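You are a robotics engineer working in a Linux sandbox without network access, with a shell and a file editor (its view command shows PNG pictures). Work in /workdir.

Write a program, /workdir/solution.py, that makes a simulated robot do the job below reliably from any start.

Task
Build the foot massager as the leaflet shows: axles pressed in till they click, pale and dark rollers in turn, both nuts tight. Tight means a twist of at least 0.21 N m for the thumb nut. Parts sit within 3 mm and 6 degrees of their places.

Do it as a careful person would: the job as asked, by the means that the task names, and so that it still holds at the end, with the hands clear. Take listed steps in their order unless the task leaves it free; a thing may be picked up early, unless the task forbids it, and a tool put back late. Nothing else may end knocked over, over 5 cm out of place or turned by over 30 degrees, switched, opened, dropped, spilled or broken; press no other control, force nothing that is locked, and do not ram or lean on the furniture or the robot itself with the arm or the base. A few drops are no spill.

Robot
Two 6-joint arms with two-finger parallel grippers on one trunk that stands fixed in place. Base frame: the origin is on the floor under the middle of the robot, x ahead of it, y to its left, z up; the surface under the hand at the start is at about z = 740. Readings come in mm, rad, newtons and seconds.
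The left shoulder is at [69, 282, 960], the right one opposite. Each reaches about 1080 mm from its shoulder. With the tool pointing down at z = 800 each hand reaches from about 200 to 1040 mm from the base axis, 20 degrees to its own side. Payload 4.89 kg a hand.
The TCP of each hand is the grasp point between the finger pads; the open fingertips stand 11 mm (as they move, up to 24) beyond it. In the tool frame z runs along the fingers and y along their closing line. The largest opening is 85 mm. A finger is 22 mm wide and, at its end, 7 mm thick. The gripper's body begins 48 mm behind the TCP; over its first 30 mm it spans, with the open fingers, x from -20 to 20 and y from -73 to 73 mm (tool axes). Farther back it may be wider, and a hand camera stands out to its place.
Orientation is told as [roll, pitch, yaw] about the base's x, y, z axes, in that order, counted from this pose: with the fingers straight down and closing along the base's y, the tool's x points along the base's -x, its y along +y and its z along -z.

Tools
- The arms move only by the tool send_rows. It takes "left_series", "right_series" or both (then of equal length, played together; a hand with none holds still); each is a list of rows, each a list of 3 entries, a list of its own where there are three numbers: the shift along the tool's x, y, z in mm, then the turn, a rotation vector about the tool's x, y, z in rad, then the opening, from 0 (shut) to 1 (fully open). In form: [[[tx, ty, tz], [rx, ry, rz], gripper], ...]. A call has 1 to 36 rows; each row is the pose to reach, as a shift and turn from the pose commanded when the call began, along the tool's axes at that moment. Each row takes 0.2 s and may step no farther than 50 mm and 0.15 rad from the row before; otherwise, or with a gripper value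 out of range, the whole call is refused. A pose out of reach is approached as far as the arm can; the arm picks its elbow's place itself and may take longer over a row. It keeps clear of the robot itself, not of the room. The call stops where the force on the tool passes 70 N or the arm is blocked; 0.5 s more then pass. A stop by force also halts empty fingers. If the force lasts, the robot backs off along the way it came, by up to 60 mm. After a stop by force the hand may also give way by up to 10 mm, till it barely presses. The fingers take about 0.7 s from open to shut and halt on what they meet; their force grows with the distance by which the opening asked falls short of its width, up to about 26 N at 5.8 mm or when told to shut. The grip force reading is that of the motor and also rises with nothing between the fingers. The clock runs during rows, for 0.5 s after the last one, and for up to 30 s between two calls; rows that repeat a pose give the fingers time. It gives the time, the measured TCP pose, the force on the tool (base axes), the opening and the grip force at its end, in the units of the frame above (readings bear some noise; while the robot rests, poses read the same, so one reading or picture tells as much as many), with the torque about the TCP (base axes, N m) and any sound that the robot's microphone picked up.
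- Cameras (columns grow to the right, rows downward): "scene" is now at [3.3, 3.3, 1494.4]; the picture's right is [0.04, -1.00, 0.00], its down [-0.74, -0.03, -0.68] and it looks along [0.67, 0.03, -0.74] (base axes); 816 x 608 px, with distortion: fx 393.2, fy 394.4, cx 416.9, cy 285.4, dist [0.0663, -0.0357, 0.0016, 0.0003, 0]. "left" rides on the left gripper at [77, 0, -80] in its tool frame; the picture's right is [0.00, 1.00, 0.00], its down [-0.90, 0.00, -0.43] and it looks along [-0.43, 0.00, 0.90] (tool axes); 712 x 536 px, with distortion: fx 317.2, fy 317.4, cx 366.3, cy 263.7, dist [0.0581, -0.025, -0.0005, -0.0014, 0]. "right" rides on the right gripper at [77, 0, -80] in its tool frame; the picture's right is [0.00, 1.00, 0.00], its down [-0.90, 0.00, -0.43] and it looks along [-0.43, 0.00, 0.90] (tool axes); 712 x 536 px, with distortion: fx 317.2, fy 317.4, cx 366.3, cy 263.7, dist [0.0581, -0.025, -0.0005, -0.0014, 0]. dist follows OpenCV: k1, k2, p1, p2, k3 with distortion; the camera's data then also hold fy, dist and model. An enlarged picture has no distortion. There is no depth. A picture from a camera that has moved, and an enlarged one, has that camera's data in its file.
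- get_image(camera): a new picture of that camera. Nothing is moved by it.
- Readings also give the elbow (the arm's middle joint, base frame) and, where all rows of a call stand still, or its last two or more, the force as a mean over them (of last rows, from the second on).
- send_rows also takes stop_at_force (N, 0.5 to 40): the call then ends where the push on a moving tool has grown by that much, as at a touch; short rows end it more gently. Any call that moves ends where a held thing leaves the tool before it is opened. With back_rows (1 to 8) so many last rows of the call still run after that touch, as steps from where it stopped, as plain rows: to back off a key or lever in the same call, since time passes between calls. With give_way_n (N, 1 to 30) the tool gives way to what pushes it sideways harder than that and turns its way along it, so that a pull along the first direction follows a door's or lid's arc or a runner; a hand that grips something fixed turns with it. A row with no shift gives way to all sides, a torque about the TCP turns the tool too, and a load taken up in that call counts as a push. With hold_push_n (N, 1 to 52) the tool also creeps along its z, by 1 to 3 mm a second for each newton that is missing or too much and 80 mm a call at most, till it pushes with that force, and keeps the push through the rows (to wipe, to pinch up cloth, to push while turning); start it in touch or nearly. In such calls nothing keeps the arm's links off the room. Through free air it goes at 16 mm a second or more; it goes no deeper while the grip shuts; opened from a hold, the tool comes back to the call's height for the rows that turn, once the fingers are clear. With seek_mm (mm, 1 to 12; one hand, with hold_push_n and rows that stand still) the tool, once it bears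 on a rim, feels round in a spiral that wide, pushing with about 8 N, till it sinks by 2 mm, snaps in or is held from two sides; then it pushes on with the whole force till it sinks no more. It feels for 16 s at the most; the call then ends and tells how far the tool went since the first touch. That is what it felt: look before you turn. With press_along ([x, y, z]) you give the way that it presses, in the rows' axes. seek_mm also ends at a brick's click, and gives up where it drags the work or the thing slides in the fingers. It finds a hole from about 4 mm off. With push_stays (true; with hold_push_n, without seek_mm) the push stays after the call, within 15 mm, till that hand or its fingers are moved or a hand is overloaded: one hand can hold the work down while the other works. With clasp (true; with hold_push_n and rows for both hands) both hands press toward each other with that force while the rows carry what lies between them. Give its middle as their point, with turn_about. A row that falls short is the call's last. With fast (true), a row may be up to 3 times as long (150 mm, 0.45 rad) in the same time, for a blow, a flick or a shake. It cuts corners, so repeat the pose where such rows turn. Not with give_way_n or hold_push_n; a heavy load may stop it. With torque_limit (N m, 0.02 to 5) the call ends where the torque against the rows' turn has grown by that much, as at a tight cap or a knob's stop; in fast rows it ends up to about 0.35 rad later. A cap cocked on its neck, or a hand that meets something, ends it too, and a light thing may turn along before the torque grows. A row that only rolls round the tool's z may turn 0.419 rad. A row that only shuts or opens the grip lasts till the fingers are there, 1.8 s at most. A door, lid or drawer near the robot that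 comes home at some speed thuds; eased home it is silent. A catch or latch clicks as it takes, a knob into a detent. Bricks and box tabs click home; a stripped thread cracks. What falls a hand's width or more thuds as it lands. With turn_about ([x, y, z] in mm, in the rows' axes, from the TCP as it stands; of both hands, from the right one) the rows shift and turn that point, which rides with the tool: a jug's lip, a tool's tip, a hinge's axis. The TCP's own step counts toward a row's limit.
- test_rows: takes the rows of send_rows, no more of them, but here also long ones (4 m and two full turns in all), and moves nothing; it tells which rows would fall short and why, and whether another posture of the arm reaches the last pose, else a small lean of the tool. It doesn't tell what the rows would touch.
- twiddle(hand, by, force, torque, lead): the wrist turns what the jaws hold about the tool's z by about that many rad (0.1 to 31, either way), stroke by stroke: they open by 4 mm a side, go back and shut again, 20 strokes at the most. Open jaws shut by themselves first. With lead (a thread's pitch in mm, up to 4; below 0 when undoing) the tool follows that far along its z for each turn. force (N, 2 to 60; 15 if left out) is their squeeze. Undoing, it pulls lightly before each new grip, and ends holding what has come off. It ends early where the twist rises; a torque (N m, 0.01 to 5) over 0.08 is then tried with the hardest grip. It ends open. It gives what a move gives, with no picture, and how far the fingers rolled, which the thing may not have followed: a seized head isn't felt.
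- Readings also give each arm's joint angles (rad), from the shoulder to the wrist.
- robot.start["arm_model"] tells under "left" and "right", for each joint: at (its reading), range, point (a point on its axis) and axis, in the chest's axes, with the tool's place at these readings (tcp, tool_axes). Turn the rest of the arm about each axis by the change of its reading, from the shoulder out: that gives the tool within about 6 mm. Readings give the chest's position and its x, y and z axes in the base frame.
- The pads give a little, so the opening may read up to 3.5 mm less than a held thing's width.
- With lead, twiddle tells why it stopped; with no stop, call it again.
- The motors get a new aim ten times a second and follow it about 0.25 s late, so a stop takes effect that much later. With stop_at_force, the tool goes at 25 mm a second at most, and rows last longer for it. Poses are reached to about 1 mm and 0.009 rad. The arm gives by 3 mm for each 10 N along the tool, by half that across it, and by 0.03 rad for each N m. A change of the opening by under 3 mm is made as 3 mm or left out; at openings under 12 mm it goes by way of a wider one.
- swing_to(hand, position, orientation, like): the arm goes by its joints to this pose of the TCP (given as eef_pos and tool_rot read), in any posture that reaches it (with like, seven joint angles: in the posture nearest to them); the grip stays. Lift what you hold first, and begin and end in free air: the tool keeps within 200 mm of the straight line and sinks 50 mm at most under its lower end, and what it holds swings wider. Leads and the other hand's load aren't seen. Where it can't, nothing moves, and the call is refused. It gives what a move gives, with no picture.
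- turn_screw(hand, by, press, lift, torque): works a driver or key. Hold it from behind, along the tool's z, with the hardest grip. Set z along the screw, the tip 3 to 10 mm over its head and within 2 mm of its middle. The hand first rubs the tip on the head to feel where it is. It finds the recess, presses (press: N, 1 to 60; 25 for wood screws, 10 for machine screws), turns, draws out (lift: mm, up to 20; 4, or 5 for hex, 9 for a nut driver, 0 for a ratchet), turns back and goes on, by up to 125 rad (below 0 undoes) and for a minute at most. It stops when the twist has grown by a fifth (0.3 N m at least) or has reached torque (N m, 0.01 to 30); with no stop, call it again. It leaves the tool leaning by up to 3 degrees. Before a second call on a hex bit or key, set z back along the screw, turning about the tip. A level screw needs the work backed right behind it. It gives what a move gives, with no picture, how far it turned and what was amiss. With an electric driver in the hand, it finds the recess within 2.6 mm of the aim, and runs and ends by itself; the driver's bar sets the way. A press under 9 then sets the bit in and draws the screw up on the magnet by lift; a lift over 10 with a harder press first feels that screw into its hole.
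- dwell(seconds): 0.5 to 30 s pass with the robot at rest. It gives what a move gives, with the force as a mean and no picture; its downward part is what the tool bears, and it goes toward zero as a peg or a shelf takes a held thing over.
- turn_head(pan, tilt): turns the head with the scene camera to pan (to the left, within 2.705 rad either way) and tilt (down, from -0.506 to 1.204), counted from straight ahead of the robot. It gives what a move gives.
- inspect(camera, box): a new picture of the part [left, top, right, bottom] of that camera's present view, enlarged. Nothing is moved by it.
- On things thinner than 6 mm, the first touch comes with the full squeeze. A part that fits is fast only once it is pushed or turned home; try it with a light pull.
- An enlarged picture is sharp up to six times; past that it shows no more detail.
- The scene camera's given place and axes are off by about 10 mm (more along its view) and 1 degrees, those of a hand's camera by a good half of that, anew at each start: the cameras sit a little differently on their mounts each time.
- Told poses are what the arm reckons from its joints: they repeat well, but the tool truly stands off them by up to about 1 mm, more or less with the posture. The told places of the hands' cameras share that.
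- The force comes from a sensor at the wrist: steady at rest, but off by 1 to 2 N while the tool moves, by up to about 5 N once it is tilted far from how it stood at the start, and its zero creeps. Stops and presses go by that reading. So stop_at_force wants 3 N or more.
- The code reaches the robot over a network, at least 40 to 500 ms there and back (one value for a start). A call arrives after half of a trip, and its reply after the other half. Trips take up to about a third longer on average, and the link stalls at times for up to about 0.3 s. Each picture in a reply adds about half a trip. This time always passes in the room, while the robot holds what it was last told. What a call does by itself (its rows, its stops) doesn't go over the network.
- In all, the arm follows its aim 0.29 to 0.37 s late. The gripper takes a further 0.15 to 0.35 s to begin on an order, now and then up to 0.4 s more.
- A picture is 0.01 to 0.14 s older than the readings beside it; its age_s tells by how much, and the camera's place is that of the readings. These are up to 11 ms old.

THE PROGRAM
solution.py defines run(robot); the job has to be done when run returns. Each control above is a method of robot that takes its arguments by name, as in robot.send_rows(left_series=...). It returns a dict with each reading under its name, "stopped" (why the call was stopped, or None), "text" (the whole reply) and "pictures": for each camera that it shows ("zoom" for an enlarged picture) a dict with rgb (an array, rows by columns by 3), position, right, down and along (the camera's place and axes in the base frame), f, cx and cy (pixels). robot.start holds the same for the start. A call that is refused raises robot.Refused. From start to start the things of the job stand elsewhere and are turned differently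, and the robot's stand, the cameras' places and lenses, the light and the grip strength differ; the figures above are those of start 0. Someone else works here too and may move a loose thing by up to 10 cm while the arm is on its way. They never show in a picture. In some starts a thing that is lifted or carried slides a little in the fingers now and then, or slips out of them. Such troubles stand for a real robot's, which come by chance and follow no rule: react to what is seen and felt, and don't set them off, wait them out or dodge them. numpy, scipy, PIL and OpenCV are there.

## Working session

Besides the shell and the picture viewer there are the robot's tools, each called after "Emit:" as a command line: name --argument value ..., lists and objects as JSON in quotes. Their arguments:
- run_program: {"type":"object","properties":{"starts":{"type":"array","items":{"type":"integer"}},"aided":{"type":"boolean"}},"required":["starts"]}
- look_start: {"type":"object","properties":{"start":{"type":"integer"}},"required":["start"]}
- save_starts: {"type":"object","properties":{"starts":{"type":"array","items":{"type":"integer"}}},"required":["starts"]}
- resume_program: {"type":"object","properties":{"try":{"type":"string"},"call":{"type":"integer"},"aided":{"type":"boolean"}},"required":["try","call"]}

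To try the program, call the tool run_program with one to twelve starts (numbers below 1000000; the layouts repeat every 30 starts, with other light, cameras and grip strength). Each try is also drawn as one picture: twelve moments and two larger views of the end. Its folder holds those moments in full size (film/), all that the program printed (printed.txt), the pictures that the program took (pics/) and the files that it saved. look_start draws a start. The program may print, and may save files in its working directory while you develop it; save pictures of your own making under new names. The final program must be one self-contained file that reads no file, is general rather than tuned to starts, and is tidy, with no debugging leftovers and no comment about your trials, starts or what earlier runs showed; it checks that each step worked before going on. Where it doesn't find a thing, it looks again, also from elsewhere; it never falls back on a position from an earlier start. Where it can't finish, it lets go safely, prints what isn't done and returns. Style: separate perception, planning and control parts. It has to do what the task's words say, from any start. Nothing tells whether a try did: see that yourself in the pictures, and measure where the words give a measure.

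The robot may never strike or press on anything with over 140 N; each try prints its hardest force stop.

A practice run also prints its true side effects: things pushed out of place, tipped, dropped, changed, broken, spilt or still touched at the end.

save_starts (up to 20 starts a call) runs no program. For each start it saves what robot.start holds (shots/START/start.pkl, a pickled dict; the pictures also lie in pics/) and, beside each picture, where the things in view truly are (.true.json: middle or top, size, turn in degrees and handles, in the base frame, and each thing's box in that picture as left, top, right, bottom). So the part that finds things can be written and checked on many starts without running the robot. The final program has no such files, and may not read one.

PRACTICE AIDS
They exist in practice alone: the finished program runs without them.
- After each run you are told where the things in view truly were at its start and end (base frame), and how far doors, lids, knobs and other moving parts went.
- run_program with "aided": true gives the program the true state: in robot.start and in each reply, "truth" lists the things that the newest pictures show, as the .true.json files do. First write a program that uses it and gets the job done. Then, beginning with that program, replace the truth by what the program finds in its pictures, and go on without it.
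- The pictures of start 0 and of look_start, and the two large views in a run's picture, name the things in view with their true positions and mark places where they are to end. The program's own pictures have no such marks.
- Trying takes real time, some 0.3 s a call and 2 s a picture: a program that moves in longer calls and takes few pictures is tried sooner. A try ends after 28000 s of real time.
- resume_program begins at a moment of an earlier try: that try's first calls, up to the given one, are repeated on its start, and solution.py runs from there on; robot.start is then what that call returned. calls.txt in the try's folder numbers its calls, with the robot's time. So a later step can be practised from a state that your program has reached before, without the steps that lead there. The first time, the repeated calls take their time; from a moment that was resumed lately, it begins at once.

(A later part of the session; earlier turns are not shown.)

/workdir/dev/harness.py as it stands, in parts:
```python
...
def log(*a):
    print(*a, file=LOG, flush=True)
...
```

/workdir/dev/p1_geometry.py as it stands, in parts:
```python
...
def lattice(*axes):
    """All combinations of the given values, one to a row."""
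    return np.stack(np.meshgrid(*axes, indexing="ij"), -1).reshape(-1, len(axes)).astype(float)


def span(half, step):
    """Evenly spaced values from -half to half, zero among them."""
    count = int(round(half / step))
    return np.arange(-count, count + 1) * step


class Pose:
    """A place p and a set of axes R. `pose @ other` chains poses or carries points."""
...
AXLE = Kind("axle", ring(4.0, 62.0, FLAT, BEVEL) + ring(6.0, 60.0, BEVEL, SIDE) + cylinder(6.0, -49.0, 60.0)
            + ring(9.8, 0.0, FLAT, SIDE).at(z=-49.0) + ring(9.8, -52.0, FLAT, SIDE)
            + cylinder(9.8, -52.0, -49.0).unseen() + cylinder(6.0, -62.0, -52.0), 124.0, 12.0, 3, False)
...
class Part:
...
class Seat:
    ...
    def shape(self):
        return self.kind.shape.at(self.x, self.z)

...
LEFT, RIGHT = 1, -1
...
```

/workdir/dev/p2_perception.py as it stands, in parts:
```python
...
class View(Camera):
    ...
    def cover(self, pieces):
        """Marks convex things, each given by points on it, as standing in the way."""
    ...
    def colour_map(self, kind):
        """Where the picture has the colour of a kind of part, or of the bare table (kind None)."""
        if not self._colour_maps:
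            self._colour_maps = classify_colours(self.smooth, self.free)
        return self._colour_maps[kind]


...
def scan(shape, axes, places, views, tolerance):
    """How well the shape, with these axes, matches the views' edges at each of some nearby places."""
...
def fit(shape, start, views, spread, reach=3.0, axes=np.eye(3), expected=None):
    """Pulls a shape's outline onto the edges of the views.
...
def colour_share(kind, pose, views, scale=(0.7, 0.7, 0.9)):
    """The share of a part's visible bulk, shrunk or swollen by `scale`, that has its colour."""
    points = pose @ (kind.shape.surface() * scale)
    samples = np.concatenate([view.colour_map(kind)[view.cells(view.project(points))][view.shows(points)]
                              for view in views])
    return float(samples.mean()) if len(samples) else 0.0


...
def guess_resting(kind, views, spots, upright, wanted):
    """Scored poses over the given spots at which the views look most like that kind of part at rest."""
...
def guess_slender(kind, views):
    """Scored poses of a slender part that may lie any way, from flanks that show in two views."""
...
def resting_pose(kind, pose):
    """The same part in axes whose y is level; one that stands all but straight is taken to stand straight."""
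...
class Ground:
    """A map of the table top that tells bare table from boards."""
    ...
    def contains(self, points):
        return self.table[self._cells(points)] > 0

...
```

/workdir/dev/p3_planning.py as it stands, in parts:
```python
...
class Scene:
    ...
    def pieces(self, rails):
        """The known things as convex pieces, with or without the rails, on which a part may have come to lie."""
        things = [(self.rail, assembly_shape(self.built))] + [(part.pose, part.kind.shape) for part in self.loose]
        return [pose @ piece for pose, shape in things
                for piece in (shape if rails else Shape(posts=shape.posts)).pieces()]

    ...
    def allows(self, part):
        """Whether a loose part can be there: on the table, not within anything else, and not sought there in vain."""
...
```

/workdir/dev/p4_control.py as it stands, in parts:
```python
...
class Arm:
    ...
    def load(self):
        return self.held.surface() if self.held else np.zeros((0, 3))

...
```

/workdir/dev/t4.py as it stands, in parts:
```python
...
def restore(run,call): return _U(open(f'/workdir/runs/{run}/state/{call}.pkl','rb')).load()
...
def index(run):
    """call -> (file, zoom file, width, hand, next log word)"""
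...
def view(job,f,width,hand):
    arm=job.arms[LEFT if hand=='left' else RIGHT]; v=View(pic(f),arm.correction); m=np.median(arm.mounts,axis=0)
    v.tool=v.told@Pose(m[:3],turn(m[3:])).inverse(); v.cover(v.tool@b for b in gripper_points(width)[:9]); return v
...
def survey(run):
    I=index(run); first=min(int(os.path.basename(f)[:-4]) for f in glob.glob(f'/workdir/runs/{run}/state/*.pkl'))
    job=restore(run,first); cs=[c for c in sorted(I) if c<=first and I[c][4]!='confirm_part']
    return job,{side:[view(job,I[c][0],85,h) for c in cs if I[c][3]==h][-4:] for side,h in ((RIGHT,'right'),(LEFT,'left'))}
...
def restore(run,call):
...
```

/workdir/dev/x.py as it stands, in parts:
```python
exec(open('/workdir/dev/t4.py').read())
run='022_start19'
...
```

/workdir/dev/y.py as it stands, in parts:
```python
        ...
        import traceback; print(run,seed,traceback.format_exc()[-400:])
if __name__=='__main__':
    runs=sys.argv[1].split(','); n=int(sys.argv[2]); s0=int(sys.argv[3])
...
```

```bash
cd /workdir; for r in runs/019_* runs/020_* runs/022_*; do echo "#### $r"; grep -E '^== recover|find_parts.*(axle|sleeve)' $r/log.txt | cut -c1-150 | grep -B1 -E 'axle up=False|sleeve up=False' | grep -v '^--' | head -24; done; ls runs; cat dev/harness.py | head -120
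```

```text
#### runs/019_start12
#### runs/019_start13
#### runs/019_start14
    find_parts 2.7s axle up=True want 3: [([715.0, 418.0, 809.0], 0), ([714.0, 337.0, 809.0], 0)]
    find_parts 7.4s axle up=False want 1: [([641.0, 192.0, 749.0], 97)]
#### runs/019_start15
#### runs/020_start16
#### runs/020_start17
#### runs/020_start18
#### runs/020_start19
    find_parts 1.3s axle up=True want 2: [([773.0, 373.0, 811.0], 0)]
    find_parts 3.1s axle up=False want 1: [([786.0, 133.0, 752.0], 97)]
    find_parts 1.7s axle up=True want 1: []
    find_parts 5.8s axle up=False want 1: [([879.0, 326.0, 746.0], 93)]
    find_parts 1.9s axle up=True want 1: []
    find_parts 4.4s axle up=False want 1: []
    find_parts 1.5s axle up=True want 1: []
    find_parts 4.0s axle up=False want 1: []
    find_parts 2.3s axle up=True want 1: []
    find_parts 22.0s axle up=False want 1: [([880.0, 334.0, 748.0], 92)]
    find_parts 1.6s axle up=True want 1: []
    find_parts 3.6s axle up=False want 1: [([899.0, 375.0, 747.0], 93)]
    find_parts 1.8s axle up=True want 1: []
    find_parts 5.2s axle up=False want 1: [([880.0, 476.0, 747.0], 93)]
    find_parts 2.0s axle up=True want 1: []
    find_parts 6.4s axle up=False want 1: [([880.0, 469.0, 746.0], 93)]
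    find_parts 1.7s axle up=True want 1: []
    find_parts 6.0s axle up=False want 1: [([879.0, 487.0, 747.0], 93)]
    find_parts 1.8s axle up=True want 1: []
    find_parts 4.7s axle up=False want 1: []
    find_parts 0.8s axle up=True want 1: []
    find_parts 3.8s axle up=False want 1: []
    find_parts 2.4s axle up=True want 1: []
    find_parts 15.5s axle up=False want 1: []
#### runs/022_start15
    find_parts 2.1s axle up=True want 1: []
    find_parts 8.9s axle up=False want 1: [([832.0, 311.0, 750.0], 97)]
    find_parts 1.8s axle up=True want 1: []
    find_parts 5.5s axle up=False want 1: [([736.0, 33.0, 821.0], 154)]
    find_parts 1.5s axle up=True want 1: []
    find_parts 5.3s axle up=False want 1: [([862.0, 428.0, 746.0], 93)]
#### runs/022_start16
#### runs/022_start18
    find_parts 3.0s axle up=True want 1: []
    find_parts 9.9s axle up=False want 1: [([782.0, 206.0, 751.0], 97)]
#### runs/022_start19
    find_parts 4.0s axle up=True want 3: [([763.0, 214.0, 810.0], 0), ([773.0, 373.0, 810.0], 0)]
    find_parts 8.8s axle up=False want 1: [([940.0, -151.0, 747.0], 90)]
    find_parts 1.6s axle up=True want 1: []
    find_parts 5.4s axle up=False want 1: [([567.0, -386.0, 746.0], 90)]
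002_start0
003_start0
004_start0
005_start0
006_start0
007_start0
008_start0
008_start1
008_start10
008_start11
008_start2
008_start3
008_start4
008_start5
008_start6
008_start7
008_start8
008_start9
009_start0
010_start0
011_start0
012_start0
013_start0
014_start0
014_start2
014_start9
015_start0
015_start2
015_start9
016_start1
016_start3
016_start4
016_start5
017_start1
017_start2
017_start5
017_start9
018_start36
018_start37
018_start40
018_start41
019_start12
019_start13
019_start14
019_start15
020_start16
020_start17
020_start18
020_start19
021_start1
022_start15
022_start16
022_start18
022_start19


# ---------------------------------------------------------------- development harness (not in the final file)
import pickle, os, time, traceback, functools
np.set_printoptions(precision=2, suppress=True, linewidth=200)
class Stop(Exception): pass
LOG = None
def log(*a):
    print(*a, file=LOG, flush=True)
class Spy:
    def __init__(s, robot, n=0):
        s._r, s.n, s.start, s.Refused, s.t = robot, n, robot.start, robot.Refused, 0
    def __getattr__(s, name):
        f = getattr(s._r, name)
        def call(**k):
            r = f(**k); s.n += 1
            h = 'left' if 'left_series' in k or k.get('hand') == 'left' else 'right'
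            if 'time' in r:
                s.t = r['time']
                opts = {a: b for a, b in k.items() if 'series' not in a and a != 'hand'}
                extra = {a: b for a, b in r.items() if not any(w in a for w in ('left', 'right', 'chest', 'head', 'text', 'time', 'stopped', 'pictures'))}
                log(f"  #{s.n} {s.t} {name[:4]} {h[0]} n{len(k.get(h + '_series', []))}", opts or '', r[h + '_eef_pos'], r[h + '_tool_rot'], 'F', r[h + '_wrist_force'], 'M', r[h + '_moment'][2], 'w', r[h + '_width'], r[h + '_gripper_force'],
                    (r['stopped'] or '').replace('the force on the tool changed by as much as was asked; the commanded pose now lies on the row\'s line, as far along as the tool got', 'TOUCH'), extra or '')
            elif name == 'test_rows' and 'every row is in reach' not in r: log(f'  #{s.n} test', r['text'][:150])
            return r
        return call
def _spy_fn(name, fmt):
    f = globals()[name]
    def g(*a, **k):
        t = time.process_time(); r = f(*a, **k); log(f'    {name} {time.process_time() - t:.1f}s', fmt(r, *a, **k)); return r
    globals()[name] = g
def _dp(a, b): return f"d{a.p - b.p} r{turn_vector(a.R @ b.R.T) * 1000}" if a is not None else 'None'
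_spy_fn('confirm_part', lambda r, part, view: f'{part.kind.name} {part.pose.p} t{np.degrees(part.pose.tilt):.0f} ' + _dp(r, part.pose))
_spy_fn('locate_held', lambda r, kind, grip, tool, views: f's{r.support:.2f} v{r.seen:.2f} ' + _dp(tool.inverse() @ r.pose, grip) + f' grip {(tool.inverse() @ r.pose).p}')
_spy_fn('track_assembly', lambda r, built, pose, views: _dp(r, pose) + (f' at {r.p}' if r else ''))
_spy_fn('find_parts', lambda r, kind, searches, up, n, poss: f'{kind.name} up={up} want {n}: ' + str([(p.pose.p.round().tolist(), round(np.degrees(p.pose.tilt))) for p in r]))
_spy_fn('calibrate', lambda r, *a: f'{r[0].p} {r[2]:.2f}')
_spy_fn('plan_placements', lambda r, *a: ' '.join(f'({tool_yaw(a[1], p.seated):.2f} {p.short:.0f} {p.cost:.1f})' for p in r[:3]))
_spy_fn('seated_match', lambda m, seat, built, rail, views: f'{seat} s{m.support:.2f} v{m.seen:.2f} c{colour_share(seat.kind, m.pose, views):.2f} d{m.pose.p - (rail @ seat.pose).p}')
_spy_fn('track_level', lambda m, shape, pose, views, along, across, twist: f'{along:.0f} s{m.support:.2f} v{m.seen:.2f}')
_spy_fn('find_rail', lambda m, shape, views: f's{m.support:.2f} v{m.seen:.2f} {m.pose.p}')
_look = Arm.look
def _look2(s):
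    a = s.aim; v = _look(s); log(f'  #{s.robot.n} look', _dp(s.tool, a)); SHOTS.append((s.robot.n, v.told.p, s.tool.p, s.tool.R)); return v
SHOTS = []
Arm.look = _look2
_init = Setback.__init__
def _init2(s, *a): log('!! SETBACK', *a); _init(s, *a)
Setback.__init__ = _init2
KIND_BY_NAME = {k.name: k for k in KINDS + (COVER,)}
class _P(pickle.Pickler):
    def persistent_id(s, o):
        if isinstance(o, Kind): return ('kind', o.name)
        if isinstance(o, Spy): return ('robot', '')
        if isinstance(o, type) and globals().get(o.__name__) is o and o.__module__ == Pose.__module__: return ('class', o.__name__)
class _U(pickle.Unpickler):
    robot = None
    def persistent_load(s, pid): return KIND_BY_NAME[pid[1]] if pid[0] == 'kind' else globals()[pid[1]] if pid[0] == 'class' else s.robot
def checkpoint(job):
    os.makedirs('state', exist_ok=True)
    with open(f'state/{job.robot.n}.pkl', 'wb') as f: _P(f).dump(job)
def restore(path, robot=None):
    u = _U(open(path, 'rb')); u.robot = robot; return u.load()
_kt = Job.keep_trying
def _kt2(s, step, remedy=None):
    def wrap_(f):
        def g():
            try: f()
            except (ValueError, cv2.error): log('!! ERROR', traceback.format_exc()); raise
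        return f and g
    return _kt(s, wrap_(step), wrap_(remedy))
Job.keep_trying = _kt2
_fill = Job.fill
def _fill2(s, seat):
    log(f'== {seat} (call {s.robot.n}, t {s.robot.t})'); checkpoint(s); return _fill(s, seat)
Job.fill = _fill2
_recover = Job.recover
def _recover2(s, seat):
    log(f'== recover {seat} (call {s.robot.n}, t {s.robot.t})'); checkpoint(s); return _recover(s, seat)
Job.recover = _recover2
_tighten = Job.tighten
def _tighten2(s, seat):
    log(f'== tighten {seat} (call {s.robot.n}, t {s.robot.t})'); checkpoint(s); return _tighten(s, seat)
Job.tighten = _tighten2
def run(robot):
    global LOG
    LOG = open('log.txt', 'w')
    if RESUME:
        spy = Spy(robot, RESUME[1]); job = restore(f'/workdir/runs/{RESUME[0]}/state/{RESUME[1]}.pkl', spy)
    else:
        spy = Spy(robot); job = Job(spy)
    try:
        main(job)
    except Stop:
        checkpoint(job); print('stopped at call', spy.n)
    except Exception:
        checkpoint(job); log(traceback.format_exc()); print(traceback.format_exc()[-300:], 'call', spy.n)
    import resource; log('== END rss', resource.getrusage(0).ru_maxrss // 1024, 'cpu', time.process_time())
```

```bash
cd /workdir; cat > dev/z.py <<'EOF'
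exec(open('/workdir/dev/t4.py').read())
def feats(kind,m,views):
    sc=scan(kind.shape,m.pose.R,m.pose.p[None],views,2.0)[0]
    per=[fit(kind.shape,m.pose,[v],(.2,.2,.2,.002,.002,.002),reach=1.0) for v in views]
    return dict(p=m.pose.p,tilt=np.degrees(m.pose.tilt),sup=m.support,seen=m.seen,scan=sc,col=colour_share(kind,m.pose,views),out=colour_share(kind,m.pose,views,(2.5,2.5,1.1)),per=[(round(q.support,2),round(q.seen,2)) for q in per],pose=(m.pose.p,m.pose.R))
def cands(kind,sc,searches,upright,n=12):
    out=[]
    for views,spots in searches:
        g=guess_slender(kind,views) if not upright else guess_resting(kind,views,spots,True,3)
        g=sorted((x for x in g if x[0]>0.12),key=lambda x:-x[0])
        for s,pose in [(s,p) for s,p in g if sc.allows(Part(kind,p))][:n]:
            m=fit(kind.shape,pose,views,(5,5,5,.05,.05,.05))
            if sc.allows(Part(kind,resting_pose(kind,m.pose))): out.append(dict(feats(kind,m,views),guess=s))
    out.sort(key=lambda f:-f['sup']); keep=[]
    for f in out:
        if all(np.linalg.norm(f['p']-k['p'])>14 for k in keep): keep.append(f)
    return keep
def searches_of(sc,V):
    spots = sc.middle[:2] + lattice(np.arange(-260.0, 440.0, 2.0), span(680.0, 2.0))
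    spots, y = spots[sc.ground.contains(spots)], sc.middle[1]
    return [(shots, spots[side * (spots[:, 1] - y) > -40.0]) for side, shots in V.items()]
def first(run):
    job,V=survey(run); sc=job.scene; allv=sum(V.values(),[])
    sc.ground=Ground(sc.middle,allv)
    ax=[p for p in sc.loose if p.kind is AXLE and p.pose.tilt<.1]
    sc.loose=[p for p in sc.loose if p.kind is not AXLE]
    for v in allv: v.colour_map(None); v.cover(sc.pieces(rails=False))
    S=searches_of(sc,V)
    up=cands(AXLE,sc,S,True)
    for f in up[:3]:
        for v in allv: v.cover(Pose(*f['pose'])@pc for pc in AXLE.shape.pieces())
    ly=cands(AXLE,sc,S,False)
    return up,ly
def later(run,call,skip=0):
    job=restore(run,call); sc=job.scene; I=index(run)
    cs=[c for c in sorted(I) if c>call and I[c][4]!='confirm_part'][skip:skip+4]
    views=[view(job,I[c][0],85,I[c][3]) for c in cs]; side=LEFT if I[cs[0]][3]=='left' else RIGHT
    sc.loose=[p for p in sc.loose if not (p.kind is AXLE and p.pose.tilt>.1)]; sc.refuted=[]
    for v in views: v.colour_map(None); v.cover(sc.pieces(rails=False))
    return [],cands(AXLE,sc,searches_of(sc,{side:views}),False)
if __name__=='__main__':
    jobs=[]
    for r in sorted(os.listdir('/workdir/runs')):
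        if r[:3] in ('016','017','018','019','020','022') : jobs.append((r,None))
    for r in ('019_start14','020_start19','022_start15','022_start18'):
        for m in re.finditer(r'== recover .*axle \(call (\d+)',open(f'/workdir/runs/{r}/log.txt').read()): jobs.append((r,int(m[1])))
    k=int(sys.argv[1])
    for r,c in jobs[k::2]:
        try: res=first(r) if c is None else later(r,c)
        except Exception as e: print(r,c,'ERR',repr(e)); continue
        pickle.dump(res,open(f'/tmp/ax_{r}_{c}.pkl','wb')); print(r,c,flush=True)
EOF
export OMP_NUM_THREADS=1 OPENBLAS_NUM_THREADS=1; (timeout 560 python3 dev/z.py 0 > /tmp/z0.txt 2>&1 &  timeout 560 python3 dev/z.py 1 > /tmp/z1.txt 2>&1; wait); cat /tmp/z0.txt /tmp/z1.txt | tr '\n' ';'
```

```text
016_start1 None;016_start4 None;017_start1 None;017_start5 None;018_start36 None;018_start40 None;019_start12 None;019_start14 None;020_start16 None;020_start18 None;022_start15 None;022_start18 None;019_start14 50;020_start19 170;020_start19 301;020_start19 465;020_start19 633;020_start19 752;022_start15 139;022_start18 71;016_start3 None;016_start5 None;017_start2 None;017_start9 None;018_start37 None;018_start41 None;019_start13 None;019_start15 None;020_start17 None;020_start19 None;022_start16 None;022_start19 None;020_start19 68;020_start19 252;020_start19 383;020_start19 547;020_start19 694;022_start15 91;022_start15 171;022_start18 109;
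```

```bash
cd /workdir; awk -v a=100 -v b=142 '{ if (match($0,/^  #[0-9]+/)) n=substr($0,4,RLENGTH-3)+0 } n>=a && n<=b' runs/022_start15/log.txt | cut -c1-220
```

```text
  #100 268.0 send l n8  [650.8, 430.8, 1012.2] [-0.004, -0.002, -0.005] F [0.1, 0.1, -0.1] M 0.0 w 85.1 0.1  
  #101 look d[0.07 0.52 0.48] r[-2.26 -1.45 -6.09]
    track_level 0.4s 4 s0.73 v1.00
    track_level 0.3s 110 s0.73 v1.00
    track_level 1.4s 20 s0.73 v1.00
    track_level 3.9s 120 s0.73 v1.00
    track_assembly 6.2s d[0.01 0.46 1.12] r[ 0.29 -1.19  1.15] at [704.54  -6.07 756.72]
    seated_match 0.0s left axle s0.14 v1.00 c0.69 d[-0.6   0.19 -0.6 ]
    find_rail 2.4s s0.99 v0.99 [580.49   2.15 756.65]
    find_parts 1.5s dark roller up=True want 3: [([706.0, 206.0, 758.0], 0), ([704.0, 280.0, 759.0], 0), ([707.0, 358.0, 759.0], 0)]
    find_parts 1.0s pale roller up=True want 3: [([572.0, 183.0, 759.0], 0), ([603.0, 288.0, 759.0], 0), ([584.0, 357.0, 759.0], 0)]
    find_parts 2.1s axle up=True want 1: []
    find_parts 8.9s axle up=False want 1: [([832.0, 311.0, 750.0], 97)]
== left axle (call 101, t 268.0)
  #103 295.5 send l n9  [837.6, 304.8, 1011.4] [0.0, 0.128, -0.847] F [-0.4, 0.0, 0.3] M 0.01 w 26.0 0.2  
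  #104 303.9 send l n36 {'stop_at_force': 6.0} [837.9, 305.3, 833.3] [0.0, 0.128, -0.847] F [-0.1, -0.1, 0.2] M 0.01 w 26.0 0.1  
  #105 306.1 send l n5 {'stop_at_force': 6.0} [838.1, 305.4, 813.2] [0.0, 0.128, -0.847] F [-0.7, -0.3, 0.3] M 0.0 w 26.0 0.0  
  #106 look d[ 0.25 -0.09 -0.14] r[ 0.35 -0.01  0.31]
    confirm_part 0.4s axle [832.41 311.41 750.21] t97 d[ 0.38 -0.86 -0.72] r[-16.15 -11.96 -13.5 ]
  #107 308.7 send l n2  [835.9, 307.1, 797.7] [-0.002, 0.108, -0.861] F [-0.1, -0.3, 0.6] M 0.01 w 26.0 0.0  
  #108 311.4 send l n8 {'stop_at_force': 6.0} [833.9, 309.2, 768.0] [-0.002, 0.108, -0.861] F [-0.3, -0.5, 0.3] M 0.01 w 26.0 0.0  
  #109 313.4 send l n1  [834.0, 309.2, 768.1] [-0.002, 0.107, -0.862] F [0.2, -0.3, 0.5] M 0.01 w 11.7 43.2  
    plan_placements 0.1s (-0.36 0 6.3) (-0.10 0 6.7) (0.17 0 10.5)
  #111 322.1 send l n25  [875.0, 317.9, 807.1] [-0.002, -0.002, 1.758] F [-0.6, -0.3, -0.2] M 0.0 w 11.7 42.6  
  #112 324.7 send l n7 {'stop_at_force': 6.0} [875.1, 317.8, 780.2] [-0.002, -0.002, 1.756] F [-0.2, -0.4, -0.1] M 0.01 w 11.7 42.7  
  #113 327.2 send l n7 {'stop_at_force': 4.0} [875.1, 317.9, 766.4] [-0.002, -0.002, 1.756] F [-0.1, -0.4, 0.5] M 0.0 w 11.7 43.5  
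  #114 329.0 send l n1  [875.1, 317.9, 766.4] [-0.002, -0.002, 1.756] F [-0.1, -0.4, 0.8] M 0.0 w 21.1 0.3  
  #115 330.5 send l n2  [875.1, 318.1, 812.0] [-0.002, -0.002, 1.756] F [-0.5, -0.6, -0.1] M -0.02 w 21.1 0.1  
    plan_placements 0.2s (1.21 0 5.4) (-0.36 0 5.6) (-0.10 0 5.9)
    plan_placements 0.1s (-0.36 0 6.1) (-0.10 0 6.4) (0.17 0 8.6)
    plan_placements 0.1s (-0.36 0 6.6) (-0.10 0 6.9) (0.17 0 9.0)
  #117 334.4 send l n5  [875.1, 318.1, 950.9] [-0.002, -0.002, 1.756] F [-0.3, 0.0, -0.4] M -0.02 w 21.1 0.0  
  #118 337.2 send l n8  [861.0, 395.1, 951.3] [-0.002, 0.611, 1.754] F [0.6, -0.7, 0.5] M -0.07 w 26.0 0.0  
  #119 344.6 send l n31 {'stop_at_force': 6.0} [860.8, 394.8, 805.4] [-0.001, 0.609, 1.754] F [0.7, -0.3, 0.7] M -0.05 w 26.0 0.0  
  #120 look d[0.06 1.55 0.08] r[ 2.51 -0.39 -2.06]
    confirm_part 0.3s axle [875.18 317.81 749.8 ] t90 d[-0.48  2.12 -0.79] r[2.06 0.39 1.32]
  #121 347.1 send l n2  [861.5, 386.4, 792.5] [0.0, 0.609, 1.754] F [0.6, 0.3, 0.6] M -0.07 w 26.0 0.1  
  #122 349.8 send l n8 {'stop_at_force': 6.0} [864.7, 369.7, 767.8] [0.0, 0.609, 1.754] F [0.6, 0.0, 0.3] M -0.06 w 26.0 0.1  
  #123 351.8 send l n1  [864.7, 369.8, 768.0] [0.0, 0.611, 1.754] F [0.9, -0.1, 1.2] M -0.08 w 11.7 42.8  
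    plan_placements 0.1s (-0.36 0 6.6) (-0.10 0 6.9) (0.17 0 8.4)
    plan_placements 0.1s (-0.36 0 6.6) (-0.10 0 6.9) (0.17 0 8.4)
  #125 362.9 send l n36  [751.9, 140.3, 996.2] [-0.66, -0.504, 0.438] F [-0.3, 0.9, 0.9] M -0.1 w 11.7 43.0  
  #126 365.7 send l n8  [706.2, 45.6, 995.9] [0.0, -0.96, -0.358] F [-0.3, 1.4, 1.3] M -0.16 w 11.7 42.7  
  #127 371.0 send l n21 {'stop_at_force': 6.0} [706.1, 45.7, 899.4] [-0.002, -0.96, -0.356] F [-0.5, 1.3, 1.5] M -0.15 w 11.7 43.0  
  #128 look d[-0.83 -0.9  -0.01] r[-0.28 -0.13 -0.49]
    locate_held 0.6s s0.90 v0.88 d[0.03 0.26 3.16] r[ 4.24 18.77 -6.28] grip [32.36  0.26 48.7 ]
    track_level 0.1s 4 s0.89 v0.92
    track_level 0.2s 110 s0.89 v0.92
    track_assembly 0.3s d[ 0.31 -0.38  0.1 ] r[-0.74  0.18 -1.8 ] at [704.86  -6.45 756.82]
  #130 374.9 send l n2  [703.0, 46.0, 900.9] [0.005, -0.977, -0.363] F [-0.1, 1.0, 1.3] M -0.15 w 11.7 42.9  
  #131 look d[-0.92 -0.65 -0.05] r[-2.27  2.62 -0.43]
    locate_held 0.5s s0.89 v0.88 d[ 0.1   0.02 -0.11] r[ 0.1  -4.18 -0.15] grip [32.46  0.29 48.59]
    track_level 0.1s 4 s0.87 v0.93
    track_level 0.2s 110 s0.87 v0.93
    track_assembly 0.3s d[-0.25  0.05 -0.04] r[ 0.23 -0.1  -0.17] at [704.6   -6.4  756.79]
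  #133 378.5 send l n2  [689.8, 52.5, 881.4] [0.005, -0.977, -0.363] F [-0.5, 1.1, 1.5] M -0.13 w 11.7 43.6  
  #134 380.9 send l n10 {'stop_at_force': 7.0} [689.7, 52.7, 873.0] [0.005, -0.984, -0.363] F [-0.1, 1.0, 1.9] M -0.13 w 11.7 42.6 stopped in row 7 (left hand): TOUCH 
  #135 391.1 send l n3 {'hold_push_n': 8.0, 'seek_mm': 3.0} [737.4, 33.3, 859.1] [0.047, -0.883, -0.381] F [-1.7, 1.2, 5.5] M -0.02 w 11.7 43.0  
  #136 394.0 send l n8 {'stop_at_force': 30.0} [738.2, 32.9, 854.6] [0.072, -0.895, -0.394] F [0.2, -1.0, 19.8] M 0.06 w 11.7 42.9  
  #137 396.7 send l n1  [738.0, 33.2, 854.7] [0.082, -0.897, -0.403] F [-1.1, 1.8, 0.7] M -0.1 w 19.1 0.1  
  #138 398.1 send l n2  [704.8, 45.1, 872.8] [0.042, -0.885, -0.377] F [-0.2, 0.8, 0.8] M -0.12 w 20.5 0.0  
  #139 look d[-0.4   0.88 -2.06] r[-2.54  0.14 -0.22]
    track_level 0.2s 4 s0.45 v0.92
    track_level 0.2s 110 s0.45 v0.92
    track_level 1.1s 20 s0.74 v0.88
    track_level 2.1s 120 s0.73 v0.88
    track_assembly 3.6s d[-4.6   2.28  0.32] r[ -0.11  -0.04 -81.85] at [700.01  -4.11 757.1 ]
    seated_match 0.0s left axle s0.43 v0.93 c0.84 d[-0.2   0.02  0.82]
!! SETBACK the left axle doesn't show in its place
== recover left axle (call 139, t 398.1)
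  #140 404.2 send l n1  [704.9, 44.9, 873.0] [0.042, -0.885, -0.377] F [-0.6, 0.9, 1.0] M -0.11 w 29.3 0.1  
  #141 405.9 send l n3  [671.8, 56.0, 901.4] [0.042, -0.883, -0.377] F [-0.4, 0.8, 0.9] M -0.12 w 29.7 0.0  
  #142 408.0 send l n4  [671.6, 56.1, 1012.1] [0.042, -0.883, -0.377] F [-0.6, 0.6, 1.2] M -0.09 w 29.7 0.0  
```

```bash
cd /workdir; cat > dev/x.py <<'EOF'
import pickle,glob,numpy as np
np.set_printoptions(precision=0,suppress=True,linewidth=190)
def s(f): return f"{f['p']} t{f['tilt']:.0f} sup {f['sup']:.2f} scan {f['scan']:.2f} seen {f['seen']:.2f} col {f['col']:.2f} out {f['out']:.2f} {f['per']}"
T=[];F=[];L=[]
for p in sorted(glob.glob('/tmp/ax_*None.pkl')):
    up,ly=pickle.load(open(p,'rb')); n=p[8:-9]
    T+=[(n,f) for f in up[:3]]; F+=[(n,f) for f in up[3:]]; L+=[(n,f) for f in ly]
print('TRUE upright worst'); [print(n,s(f)) for n,f in sorted(T,key=lambda e:e[1]['sup'])[:8]]
print('by scan'); [print(n,s(f)) for n,f in sorted(T,key=lambda e:e[1]['scan'])[:3]]
print('FALSE upright best'); [print(n,s(f)) for n,f in sorted(F,key=lambda e:-e[1]['sup'])[:8]]
print('by scan'); [print(n,s(f)) for n,f in sorted(F,key=lambda e:-e[1]['scan'])[:4]]
ev=lambda f:f['sup']+.2*max(f['col']-f['out'],0)
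print('FALSE lying best'); [print(n,s(f)) for n,f in sorted(L,key=lambda e:-ev(e[1]))[:22]]
print('recoveries')
for p in sorted(glob.glob('/tmp/ax_*[0-9].pkl')):
    _,ly=pickle.load(open(p,'rb'))
    for f in sorted(ly,key=lambda f:-ev(f))[:2]: print(p[8:-4],s(f))
EOF
python3 dev/x.py
```

```text
TRUE upright worst
022_start19 [768. 294. 810.] t0 sup 0.53 scan 0.42 seen 1.00 col 1.00 out 0.90 [(0.53, np.float64(1.0)), (0.44, np.float64(1.0)), (0.49, np.float64(0.5)), (0.82, np.float64(0.67))]
020_start19 [768. 293. 810.] t0 sup 0.57 scan 0.42 seen 1.00 col 1.00 out 0.90 [(0.56, np.float64(1.0)), (0.43, np.float64(1.0)), (0.59, np.float64(0.48)), (0.76, np.float64(0.68))]
022_start19 [773. 373. 810.] t0 sup 0.62 scan 0.48 seen 1.00 col 1.00 out 0.81 [(0.63, np.float64(1.0)), (0.69, np.float64(1.0)), (0.61, np.float64(1.0)), (0.79, np.float64(1.0))]
019_start12 [760. 274. 811.] t0 sup 0.62 scan 0.40 seen 1.00 col 1.00 out 0.88 [(0.63, np.float64(1.0)), (0.67, np.float64(1.0)), (0.35, np.float64(0.59)), (0.76, np.float64(1.0))]
018_start40 [749. 292. 810.] t0 sup 0.63 scan 0.47 seen 1.00 col 1.00 out 0.87 [(0.59, np.float64(1.0)), (0.67, np.float64(1.0)), (0.49, np.float64(0.85)), (0.81, np.float64(0.8))]
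019_start14 [714. 338. 809.] t0 sup 0.63 scan 0.44 seen 1.00 col 1.00 out 0.88 [(0.6, np.float64(1.0)), (0.67, np.float64(1.0)), (0.51, np.float64(0.69)), (0.76, np.float64(1.0))]
022_start19 [763. 214. 810.] t0 sup 0.65 scan 0.45 seen 1.00 col 1.00 out 0.80 [(0.74, np.float64(1.0)), (0.66, np.float64(1.0)), (0.0, 0.0), (0.78, np.float64(1.0))]
016_start3 [716. 330. 811.] t0 sup 0.67 scan 0.46 seen 1.00 col 1.00 out 0.88 [(0.67, np.float64(1.0)), (0.71, np.float64(1.0)), (0.64, np.float64(0.54)), (0.83, np.float64(0.55))]
by scan
019_start12 [760. 274. 811.] t0 sup 0.62 scan 0.40 seen 1.00 col 1.00 out 0.88 [(0.63, np.float64(1.0)), (0.67, np.float64(1.0)), (0.35, np.float64(0.59)), (0.76, np.float64(1.0))]
020_start19 [768. 293. 810.] t0 sup 0.57 scan 0.42 seen 1.00 col 1.00 out 0.90 [(0.56, np.float64(1.0)), (0.43, np.float64(1.0)), (0.59, np.float64(0.48)), (0.76, np.float64(0.68))]
016_start4 [704. 254. 811.] t0 sup 0.74 scan 0.42 seen 1.00 col 0.99 out 0.87 [(0.68, np.float64(1.0)), (0.71, np.float64(1.0)), (0.66, np.float64(0.86)), (0.9, np.float64(1.0))]
FALSE upright best
018_start36 [981.  73. 802.] t1 sup 0.46 scan 0.14 seen 1.00 col 0.51 out 0.42 [(0.42, np.float64(0.98)), (0.46, np.float64(1.0)), (0.57, np.float64(0.39)), (0.0, 0.0)]
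019_start13 [1040.  123.  805.] t1 sup 0.46 scan 0.18 seen 1.00 col 0.32 out 0.17 [(0.46, np.float64(1.0)), (0.45, np.float64(0.84)), (0.43, np.float64(0.65)), (0.0, 0.0)]
020_start19 [959.  45. 800.] t3 sup 0.45 scan 0.18 seen 1.00 col 0.47 out 0.40 [(0.42, np.float64(1.0)), (0.46, np.float64(1.0)), (0.0, 0.0), (0.0, 0.0)]
020_start17 [893.  94. 809.] t1 sup 0.44 scan 0.13 seen 1.00 col 0.52 out 0.34 [(0.48, np.float64(0.66)), (0.41, np.float64(1.0)), (0.0, 0.0), (0.0, 0.0)]
017_start2 [681. 248. 800.] t1 sup 0.42 scan 0.27 seen 0.46 col 0.88 out 0.93 [(0.32, np.float64(0.23)), (0.0, 0.0), (0.49, np.float64(0.44)), (0.54, np.float64(0.23))]
016_start5 [ 961. -107.  807.] t0 sup 0.42 scan 0.16 seen 1.00 col 0.18 out 0.19 [(0.49, np.float64(1.0)), (0.57, np.float64(0.48)), (0.24, np.float64(0.67)), (0.0, 0.0)]
017_start1 [707. 417. 801.] t1 sup 0.42 scan 0.20 seen 1.00 col 0.92 out 0.95 [(0.32, np.float64(1.0)), (0.53, np.float64(1.0)), (0.52, np.float64(0.69)), (0.32, np.float64(0.62))]
017_start2 [1018.   18.  804.] t2 sup 0.42 scan 0.16 seen 1.00 col 0.35 out 0.30 [(0.43, np.float64(1.0)), (0.3, np.float64(0.54)), (0.45, np.float64(0.69)), (0.0, 0.0)]
by scan
018_start41 [586. 113. 809.] t2 sup 0.32 scan 0.28 seen 1.00 col 0.87 out 0.93 [(0.36, np.float64(1.0)), (0.0, 0.0), (0.22, np.float64(0.6)), (0.0, 0.0)]
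017_start2 [681. 248. 800.] t1 sup 0.42 scan 0.27 seen 0.46 col 0.88 out 0.93 [(0.32, np.float64(0.23)), (0.0, 0.0), (0.49, np.float64(0.44)), (0.54, np.float64(0.23))]
020_start17 [551. 116. 800.] t1 sup 0.35 scan 0.25 seen 1.00 col 0.90 out 0.92 [(0.38, np.float64(1.0)), (0.0, 0.0), (0.32, np.float64(0.67)), (0.0, 0.0)]
020_start17 [549.  85. 814.] t1 sup 0.30 scan 0.25 seen 1.00 col 0.86 out 0.94 [(0.36, np.float64(1.0)), (0.0, 0.0), (0.25, np.float64(0.53)), (0.0, 0.0)]
FALSE lying best
022_start16 [607. 430. 744.] t90 sup 0.63 scan 0.34 seen 0.72 col 0.98 out 0.43 [(0.69, np.float64(0.36)), (0.0, 0.0), (0.61, np.float64(0.71)), (0.64, np.float64(0.72))]
020_start16 [608. 430. 743.] t90 sup 0.62 scan 0.34 seen 0.72 col 0.99 out 0.45 [(0.68, np.float64(0.36)), (0.0, 0.0), (0.57, np.float64(0.71)), (0.65, np.float64(0.72))]
016_start1 [709. 541. 743.] t91 sup 0.61 scan 0.33 seen 0.78 col 0.98 out 0.49 [(0.55, np.float64(0.34)), (0.69, np.float64(0.51)), (0.63, np.float64(0.78)), (0.57, np.float64(0.7))]
017_start5 [679. 455. 743.] t91 sup 0.60 scan 0.33 seen 0.77 col 0.98 out 0.51 [(0.61, np.float64(0.39)), (0.64, np.float64(0.5)), (0.58, np.float64(0.78)), (0.58, np.float64(0.73))]
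016_start5 [678. 455. 743.] t91 sup 0.60 scan 0.32 seen 0.77 col 0.98 out 0.49 [(0.58, np.float64(0.4)), (0.67, np.float64(0.48)), (0.59, np.float64(0.77)), (0.56, np.float64(0.74))]
017_start1 [709. 541. 743.] t90 sup 0.59 scan 0.33 seen 0.77 col 0.97 out 0.48 [(0.51, np.float64(0.35)), (0.72, np.float64(0.52)), (0.62, np.float64(0.77)), (0.58, np.float64(0.71))]
022_start19 [ 940. -151.  747.] t90 sup 0.58 scan 0.21 seen 0.71 col 0.99 out 0.49 [(0.62, np.float64(0.34)), (0.53, np.float64(0.71)), (0.0, 0.0), (0.0, 0.0)]
018_start41 [627. 498. 744.] t90 sup 0.56 scan 0.25 seen 0.76 col 0.97 out 0.48 [(0.55, np.float64(0.17)), (0.29, np.float64(0.27)), (0.63, np.float64(0.76)), (0.6, np.float64(0.67))]
019_start13 [ 565. -267.  749.] t90 sup 0.56 scan 0.30 seen 0.41 col 1.00 out 0.53 [(0.6, np.float64(0.39)), (0.0, 0.0), (0.69, np.float64(0.21)), (0.47, np.float64(0.41))]
022_start16 [724. 432. 744.] t91 sup 0.56 scan 0.29 seen 0.86 col 0.99 out 0.52 [(0.58, np.float64(0.44)), (0.5, np.float64(0.78)), (0.57, np.float64(0.86)), (0.58, np.float64(0.79))]
020_start19 [ 939. -151.  747.] t90 sup 0.55 scan 0.20 seen 0.68 col 0.98 out 0.49 [(0.64, np.float64(0.35)), (0.5, np.float64(0.68)), (0.0, 0.0), (0.0, 0.0)]
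020_start16 [724. 432. 743.] t90 sup 0.56 scan 0.29 seen 0.87 col 0.98 out 0.53 [(0.59, np.float64(0.45)), (0.54, np.float64(0.8)), (0.54, np.float64(0.88)), (0.57, np.float64(0.81))]
018_start37 [678. 398. 744.] t90 sup 0.55 scan 0.28 seen 0.98 col 0.98 out 0.50 [(0.6, np.float64(0.41)), (0.57, np.float64(0.72)), (0.53, np.float64(0.98)), (0.52, np.float64(0.9))]
017_start1 [622. -43. 743.] t90 sup 0.56 scan 0.27 seen 0.79 col 0.99 out 0.58 [(0.57, np.float64(0.79)), (0.48, np.float64(0.54)), (0.64, np.float64(0.22)), (0.59, np.float64(0.5))]
018_start36 [ 612. -189.  752.] t93 sup 0.56 scan 0.29 seen 1.00 col 0.95 out 0.56 [(0.52, np.float64(1.0)), (0.0, 0.0), (0.78, np.float64(0.1)), (0.0, 0.0)]
017_start5 [562. 446. 743.] t90 sup 0.54 scan 0.27 seen 0.81 col 0.98 out 0.51 [(0.56, np.float64(0.33)), (0.0, 0.0), (0.55, np.float64(0.81)), (0.55, np.float64(0.8))]
019_start14 [ 516. -281.  747.] t92 sup 0.54 scan 0.35 seen 0.55 col 0.99 out 0.53 [(0.48, np.float64(0.41)), (0.0, 0.0), (0.62, np.float64(0.45)), (0.57, np.float64(0.55))]
017_start9 [638. -93. 815.] t168 sup 0.57 scan 0.35 seen 0.71 col 0.85 out 0.55 [(0.42, np.float64(0.68)), (0.47, np.float64(0.73)), (0.8, np.float64(0.41)), (0.59, np.float64(0.19))]
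018_start36 [694.  29. 759.] t84 sup 0.56 scan 0.28 seen 1.00 col 0.83 out 0.53 [(0.68, np.float64(1.0)), (0.34, np.float64(0.53)), (0.58, np.float64(0.4)), (0.0, 0.0)]
017_start1 [ 505. -233.  746.] t93 sup 0.53 scan 0.29 seen 1.00 col 0.99 out 0.53 [(0.47, np.float64(0.97)), (0.0, 0.0), (0.59, np.float64(0.93)), (0.55, np.float64(1.0))]
018_start41 [795. 429. 745.] t91 sup 0.53 scan 0.29 seen 0.96 col 0.98 out 0.56 [(0.48, np.float64(0.55)), (0.5, np.float64(0.96)), (0.68, np.float64(0.71)), (0.45, np.float64(0.91))]
020_start17 [738. 450. 744.] t92 sup 0.53 scan 0.25 seen 1.00 col 0.98 out 0.55 [(0.45, np.float64(0.65)), (0.49, np.float64(1.0)), (0.6, np.float64(0.85)), (0.49, np.float64(0.92))]
recoveries
019_start14_50 [641. 192. 749.] t97 sup 0.62 scan 0.45 seen 0.92 col 0.99 out 0.45 [(0.56, np.float64(0.92)), (0.71, np.float64(0.54)), (0.63, np.float64(0.73)), (0.62, np.float64(0.74))]
020_start19_170 [879. 326. 746.] t93 sup 0.58 scan 0.40 seen 1.00 col 0.99 out 0.26 [(0.73, np.float64(0.63)), (0.57, np.float64(1.0)), (0.52, np.float64(1.0)), (0.53, np.float64(0.74))]
020_start19_252 [880. 336. 745.] t93 sup 0.53 scan 0.37 seen 1.00 col 1.00 out 0.27 [(0.68, np.float64(0.44)), (0.53, np.float64(1.0)), (0.5, np.float64(1.0)), (0.52, np.float64(0.65))]
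020_start19_252 [718.  66. 765.] t93 sup 0.40 scan 0.26 seen 1.00 col 0.98 out 0.57 [(0.42, np.float64(1.0)), (0.33, np.float64(0.69)), (0.36, np.float64(0.41)), (0.46, np.float64(0.62))]
020_start19_301 [899. 375. 747.] t93 sup 0.58 scan 0.34 seen 1.00 col 1.00 out 0.26 [(0.0, 0.0), (0.63, np.float64(1.0)), (0.55, np.float64(1.0)), (0.55, np.float64(1.0))]
020_start19_301 [936.  28. 802.] t148 sup 0.47 scan 0.23 seen 1.00 col 0.57 out 0.57 [(0.63, np.float64(0.5)), (0.37, np.float64(1.0)), (0.0, 0.0), (0.7, np.float64(0.32))]
020_start19_383 [880. 476. 747.] t93 sup 0.64 scan 0.43 seen 1.00 col 1.00 out 0.24 [(0.71, np.float64(1.0)), (0.79, np.float64(1.0)), (0.54, np.float64(1.0)), (0.56, np.float64(1.0))]
020_start19_465 [880. 469. 746.] t93 sup 0.64 scan 0.45 seen 1.00 col 1.00 out 0.25 [(0.75, np.float64(1.0)), (0.79, np.float64(1.0)), (0.5, np.float64(1.0)), (0.51, np.float64(1.0))]
020_start19_547 [879. 487. 747.] t93 sup 0.66 scan 0.43 seen 1.00 col 1.00 out 0.24 [(0.79, np.float64(1.0)), (0.76, np.float64(1.0)), (0.53, np.float64(1.0)), (0.55, np.float64(1.0))]
020_start19_633 [869. 475. 747.] t93 sup 0.53 scan 0.34 seen 1.00 col 1.00 out 0.26 [(0.56, np.float64(1.0)), (0.57, np.float64(1.0)), (0.52, np.float64(1.0)), (0.5, np.float64(1.0))]
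020_start19_633 [873. 492. 733.] t89 sup 0.33 scan 0.28 seen 1.00 col 0.80 out 0.25 [(0.36, np.float64(1.0)), (0.39, np.float64(1.0)), (0.29, np.float64(1.0)), (0.27, np.float64(1.0))]
020_start19_68 [786. 133. 752.] t97 sup 0.72 scan 0.45 seen 1.00 col 1.00 out 0.48 [(0.65, np.float64(0.97)), (0.75, np.float64(1.0)), (0.0, 0.0), (0.75, np.float64(1.0))]
020_start19_694 [869. 475. 747.] t93 sup 0.52 scan 0.38 seen 1.00 col 1.00 out 0.25 [(0.52, np.float64(1.0)), (0.58, np.float64(1.0)), (0.48, np.float64(1.0)), (0.49, np.float64(1.0))]
020_start19_752 [869. 475. 747.] t93 sup 0.55 scan 0.34 seen 1.00 col 1.00 out 0.24 [(0.57, np.float64(1.0)), (0.57, np.float64(1.0)), (0.53, np.float64(1.0)), (0.52, np.float64(1.0))]
022_start15_139 [736.  33. 820.] t154 sup 0.81 scan 0.40 seen 1.00 col 0.94 out 0.48 [(0.76, np.float64(1.0)), (0.95, np.float64(0.31)), (0.0, 0.0), (0.0, 0.0)]
022_start15_139 [568. 357. 745.] t92 sup 0.49 scan 0.25 seen 0.88 col 0.98 out 0.46 [(0.46, np.float64(0.82)), (0.0, 0.0), (0.46, np.float64(0.85)), (0.53, np.float64(0.88))]
022_start15_171 [862. 428. 746.] t93 sup 0.65 scan 0.42 seen 1.00 col 0.99 out 0.27 [(0.66, np.float64(1.0)), (0.66, np.float64(1.0)), (0.61, np.float64(1.0)), (0.63, np.float64(1.0))]
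022_start15_171 [681.  55. 747.] t91 sup 0.44 scan 0.34 seen 1.00 col 0.45 out 0.43 [(0.54, np.float64(1.0)), (0.36, np.float64(1.0)), (0.72, np.float64(0.76)), (0.28, np.float64(0.8))]
022_start15_91 [832. 311. 750.] t97 sup 0.72 scan 0.45 seen 1.00 col 0.99 out 0.44 [(0.65, np.float64(0.97)), (0.74, np.float64(1.0)), (0.75, np.float64(1.0)), (0.75, np.float64(0.86))]
022_start18_109 [782. 206. 751.] t97 sup 0.68 scan 0.40 seen 1.00 col 1.00 out 0.51 [(0.56, np.float64(1.0)), (0.77, np.float64(1.0)), (0.74, np.float64(0.1)), (0.72, np.float64(1.0))]
022_start18_109 [591. 295. 745.] t93 sup 0.41 scan 0.29 seen 1.00 col 0.99 out 0.50 [(0.41, np.float64(1.0)), (0.0, 0.0), (0.5, np.float64(0.69)), (0.36, np.float64(1.0))]
022_start18_71 [776. 341. 810.] t0 sup 0.74 scan 0.41 seen 1.00 col 1.00 out 0.88 [(0.74, np.float64(1.0)), (0.67, np.float64(1.0)), (0.68, np.float64(0.5)), (0.85, np.float64(1.0))]
022_start18_71 [766. 250. 743.] t90 sup 0.47 scan 0.22 seen 1.00 col 0.98 out 0.57 [(0.45, np.float64(1.0)), (0.44, np.float64(1.0)), (0.53, np.float64(0.62)), (0.48, np.float64(0.75))]
```

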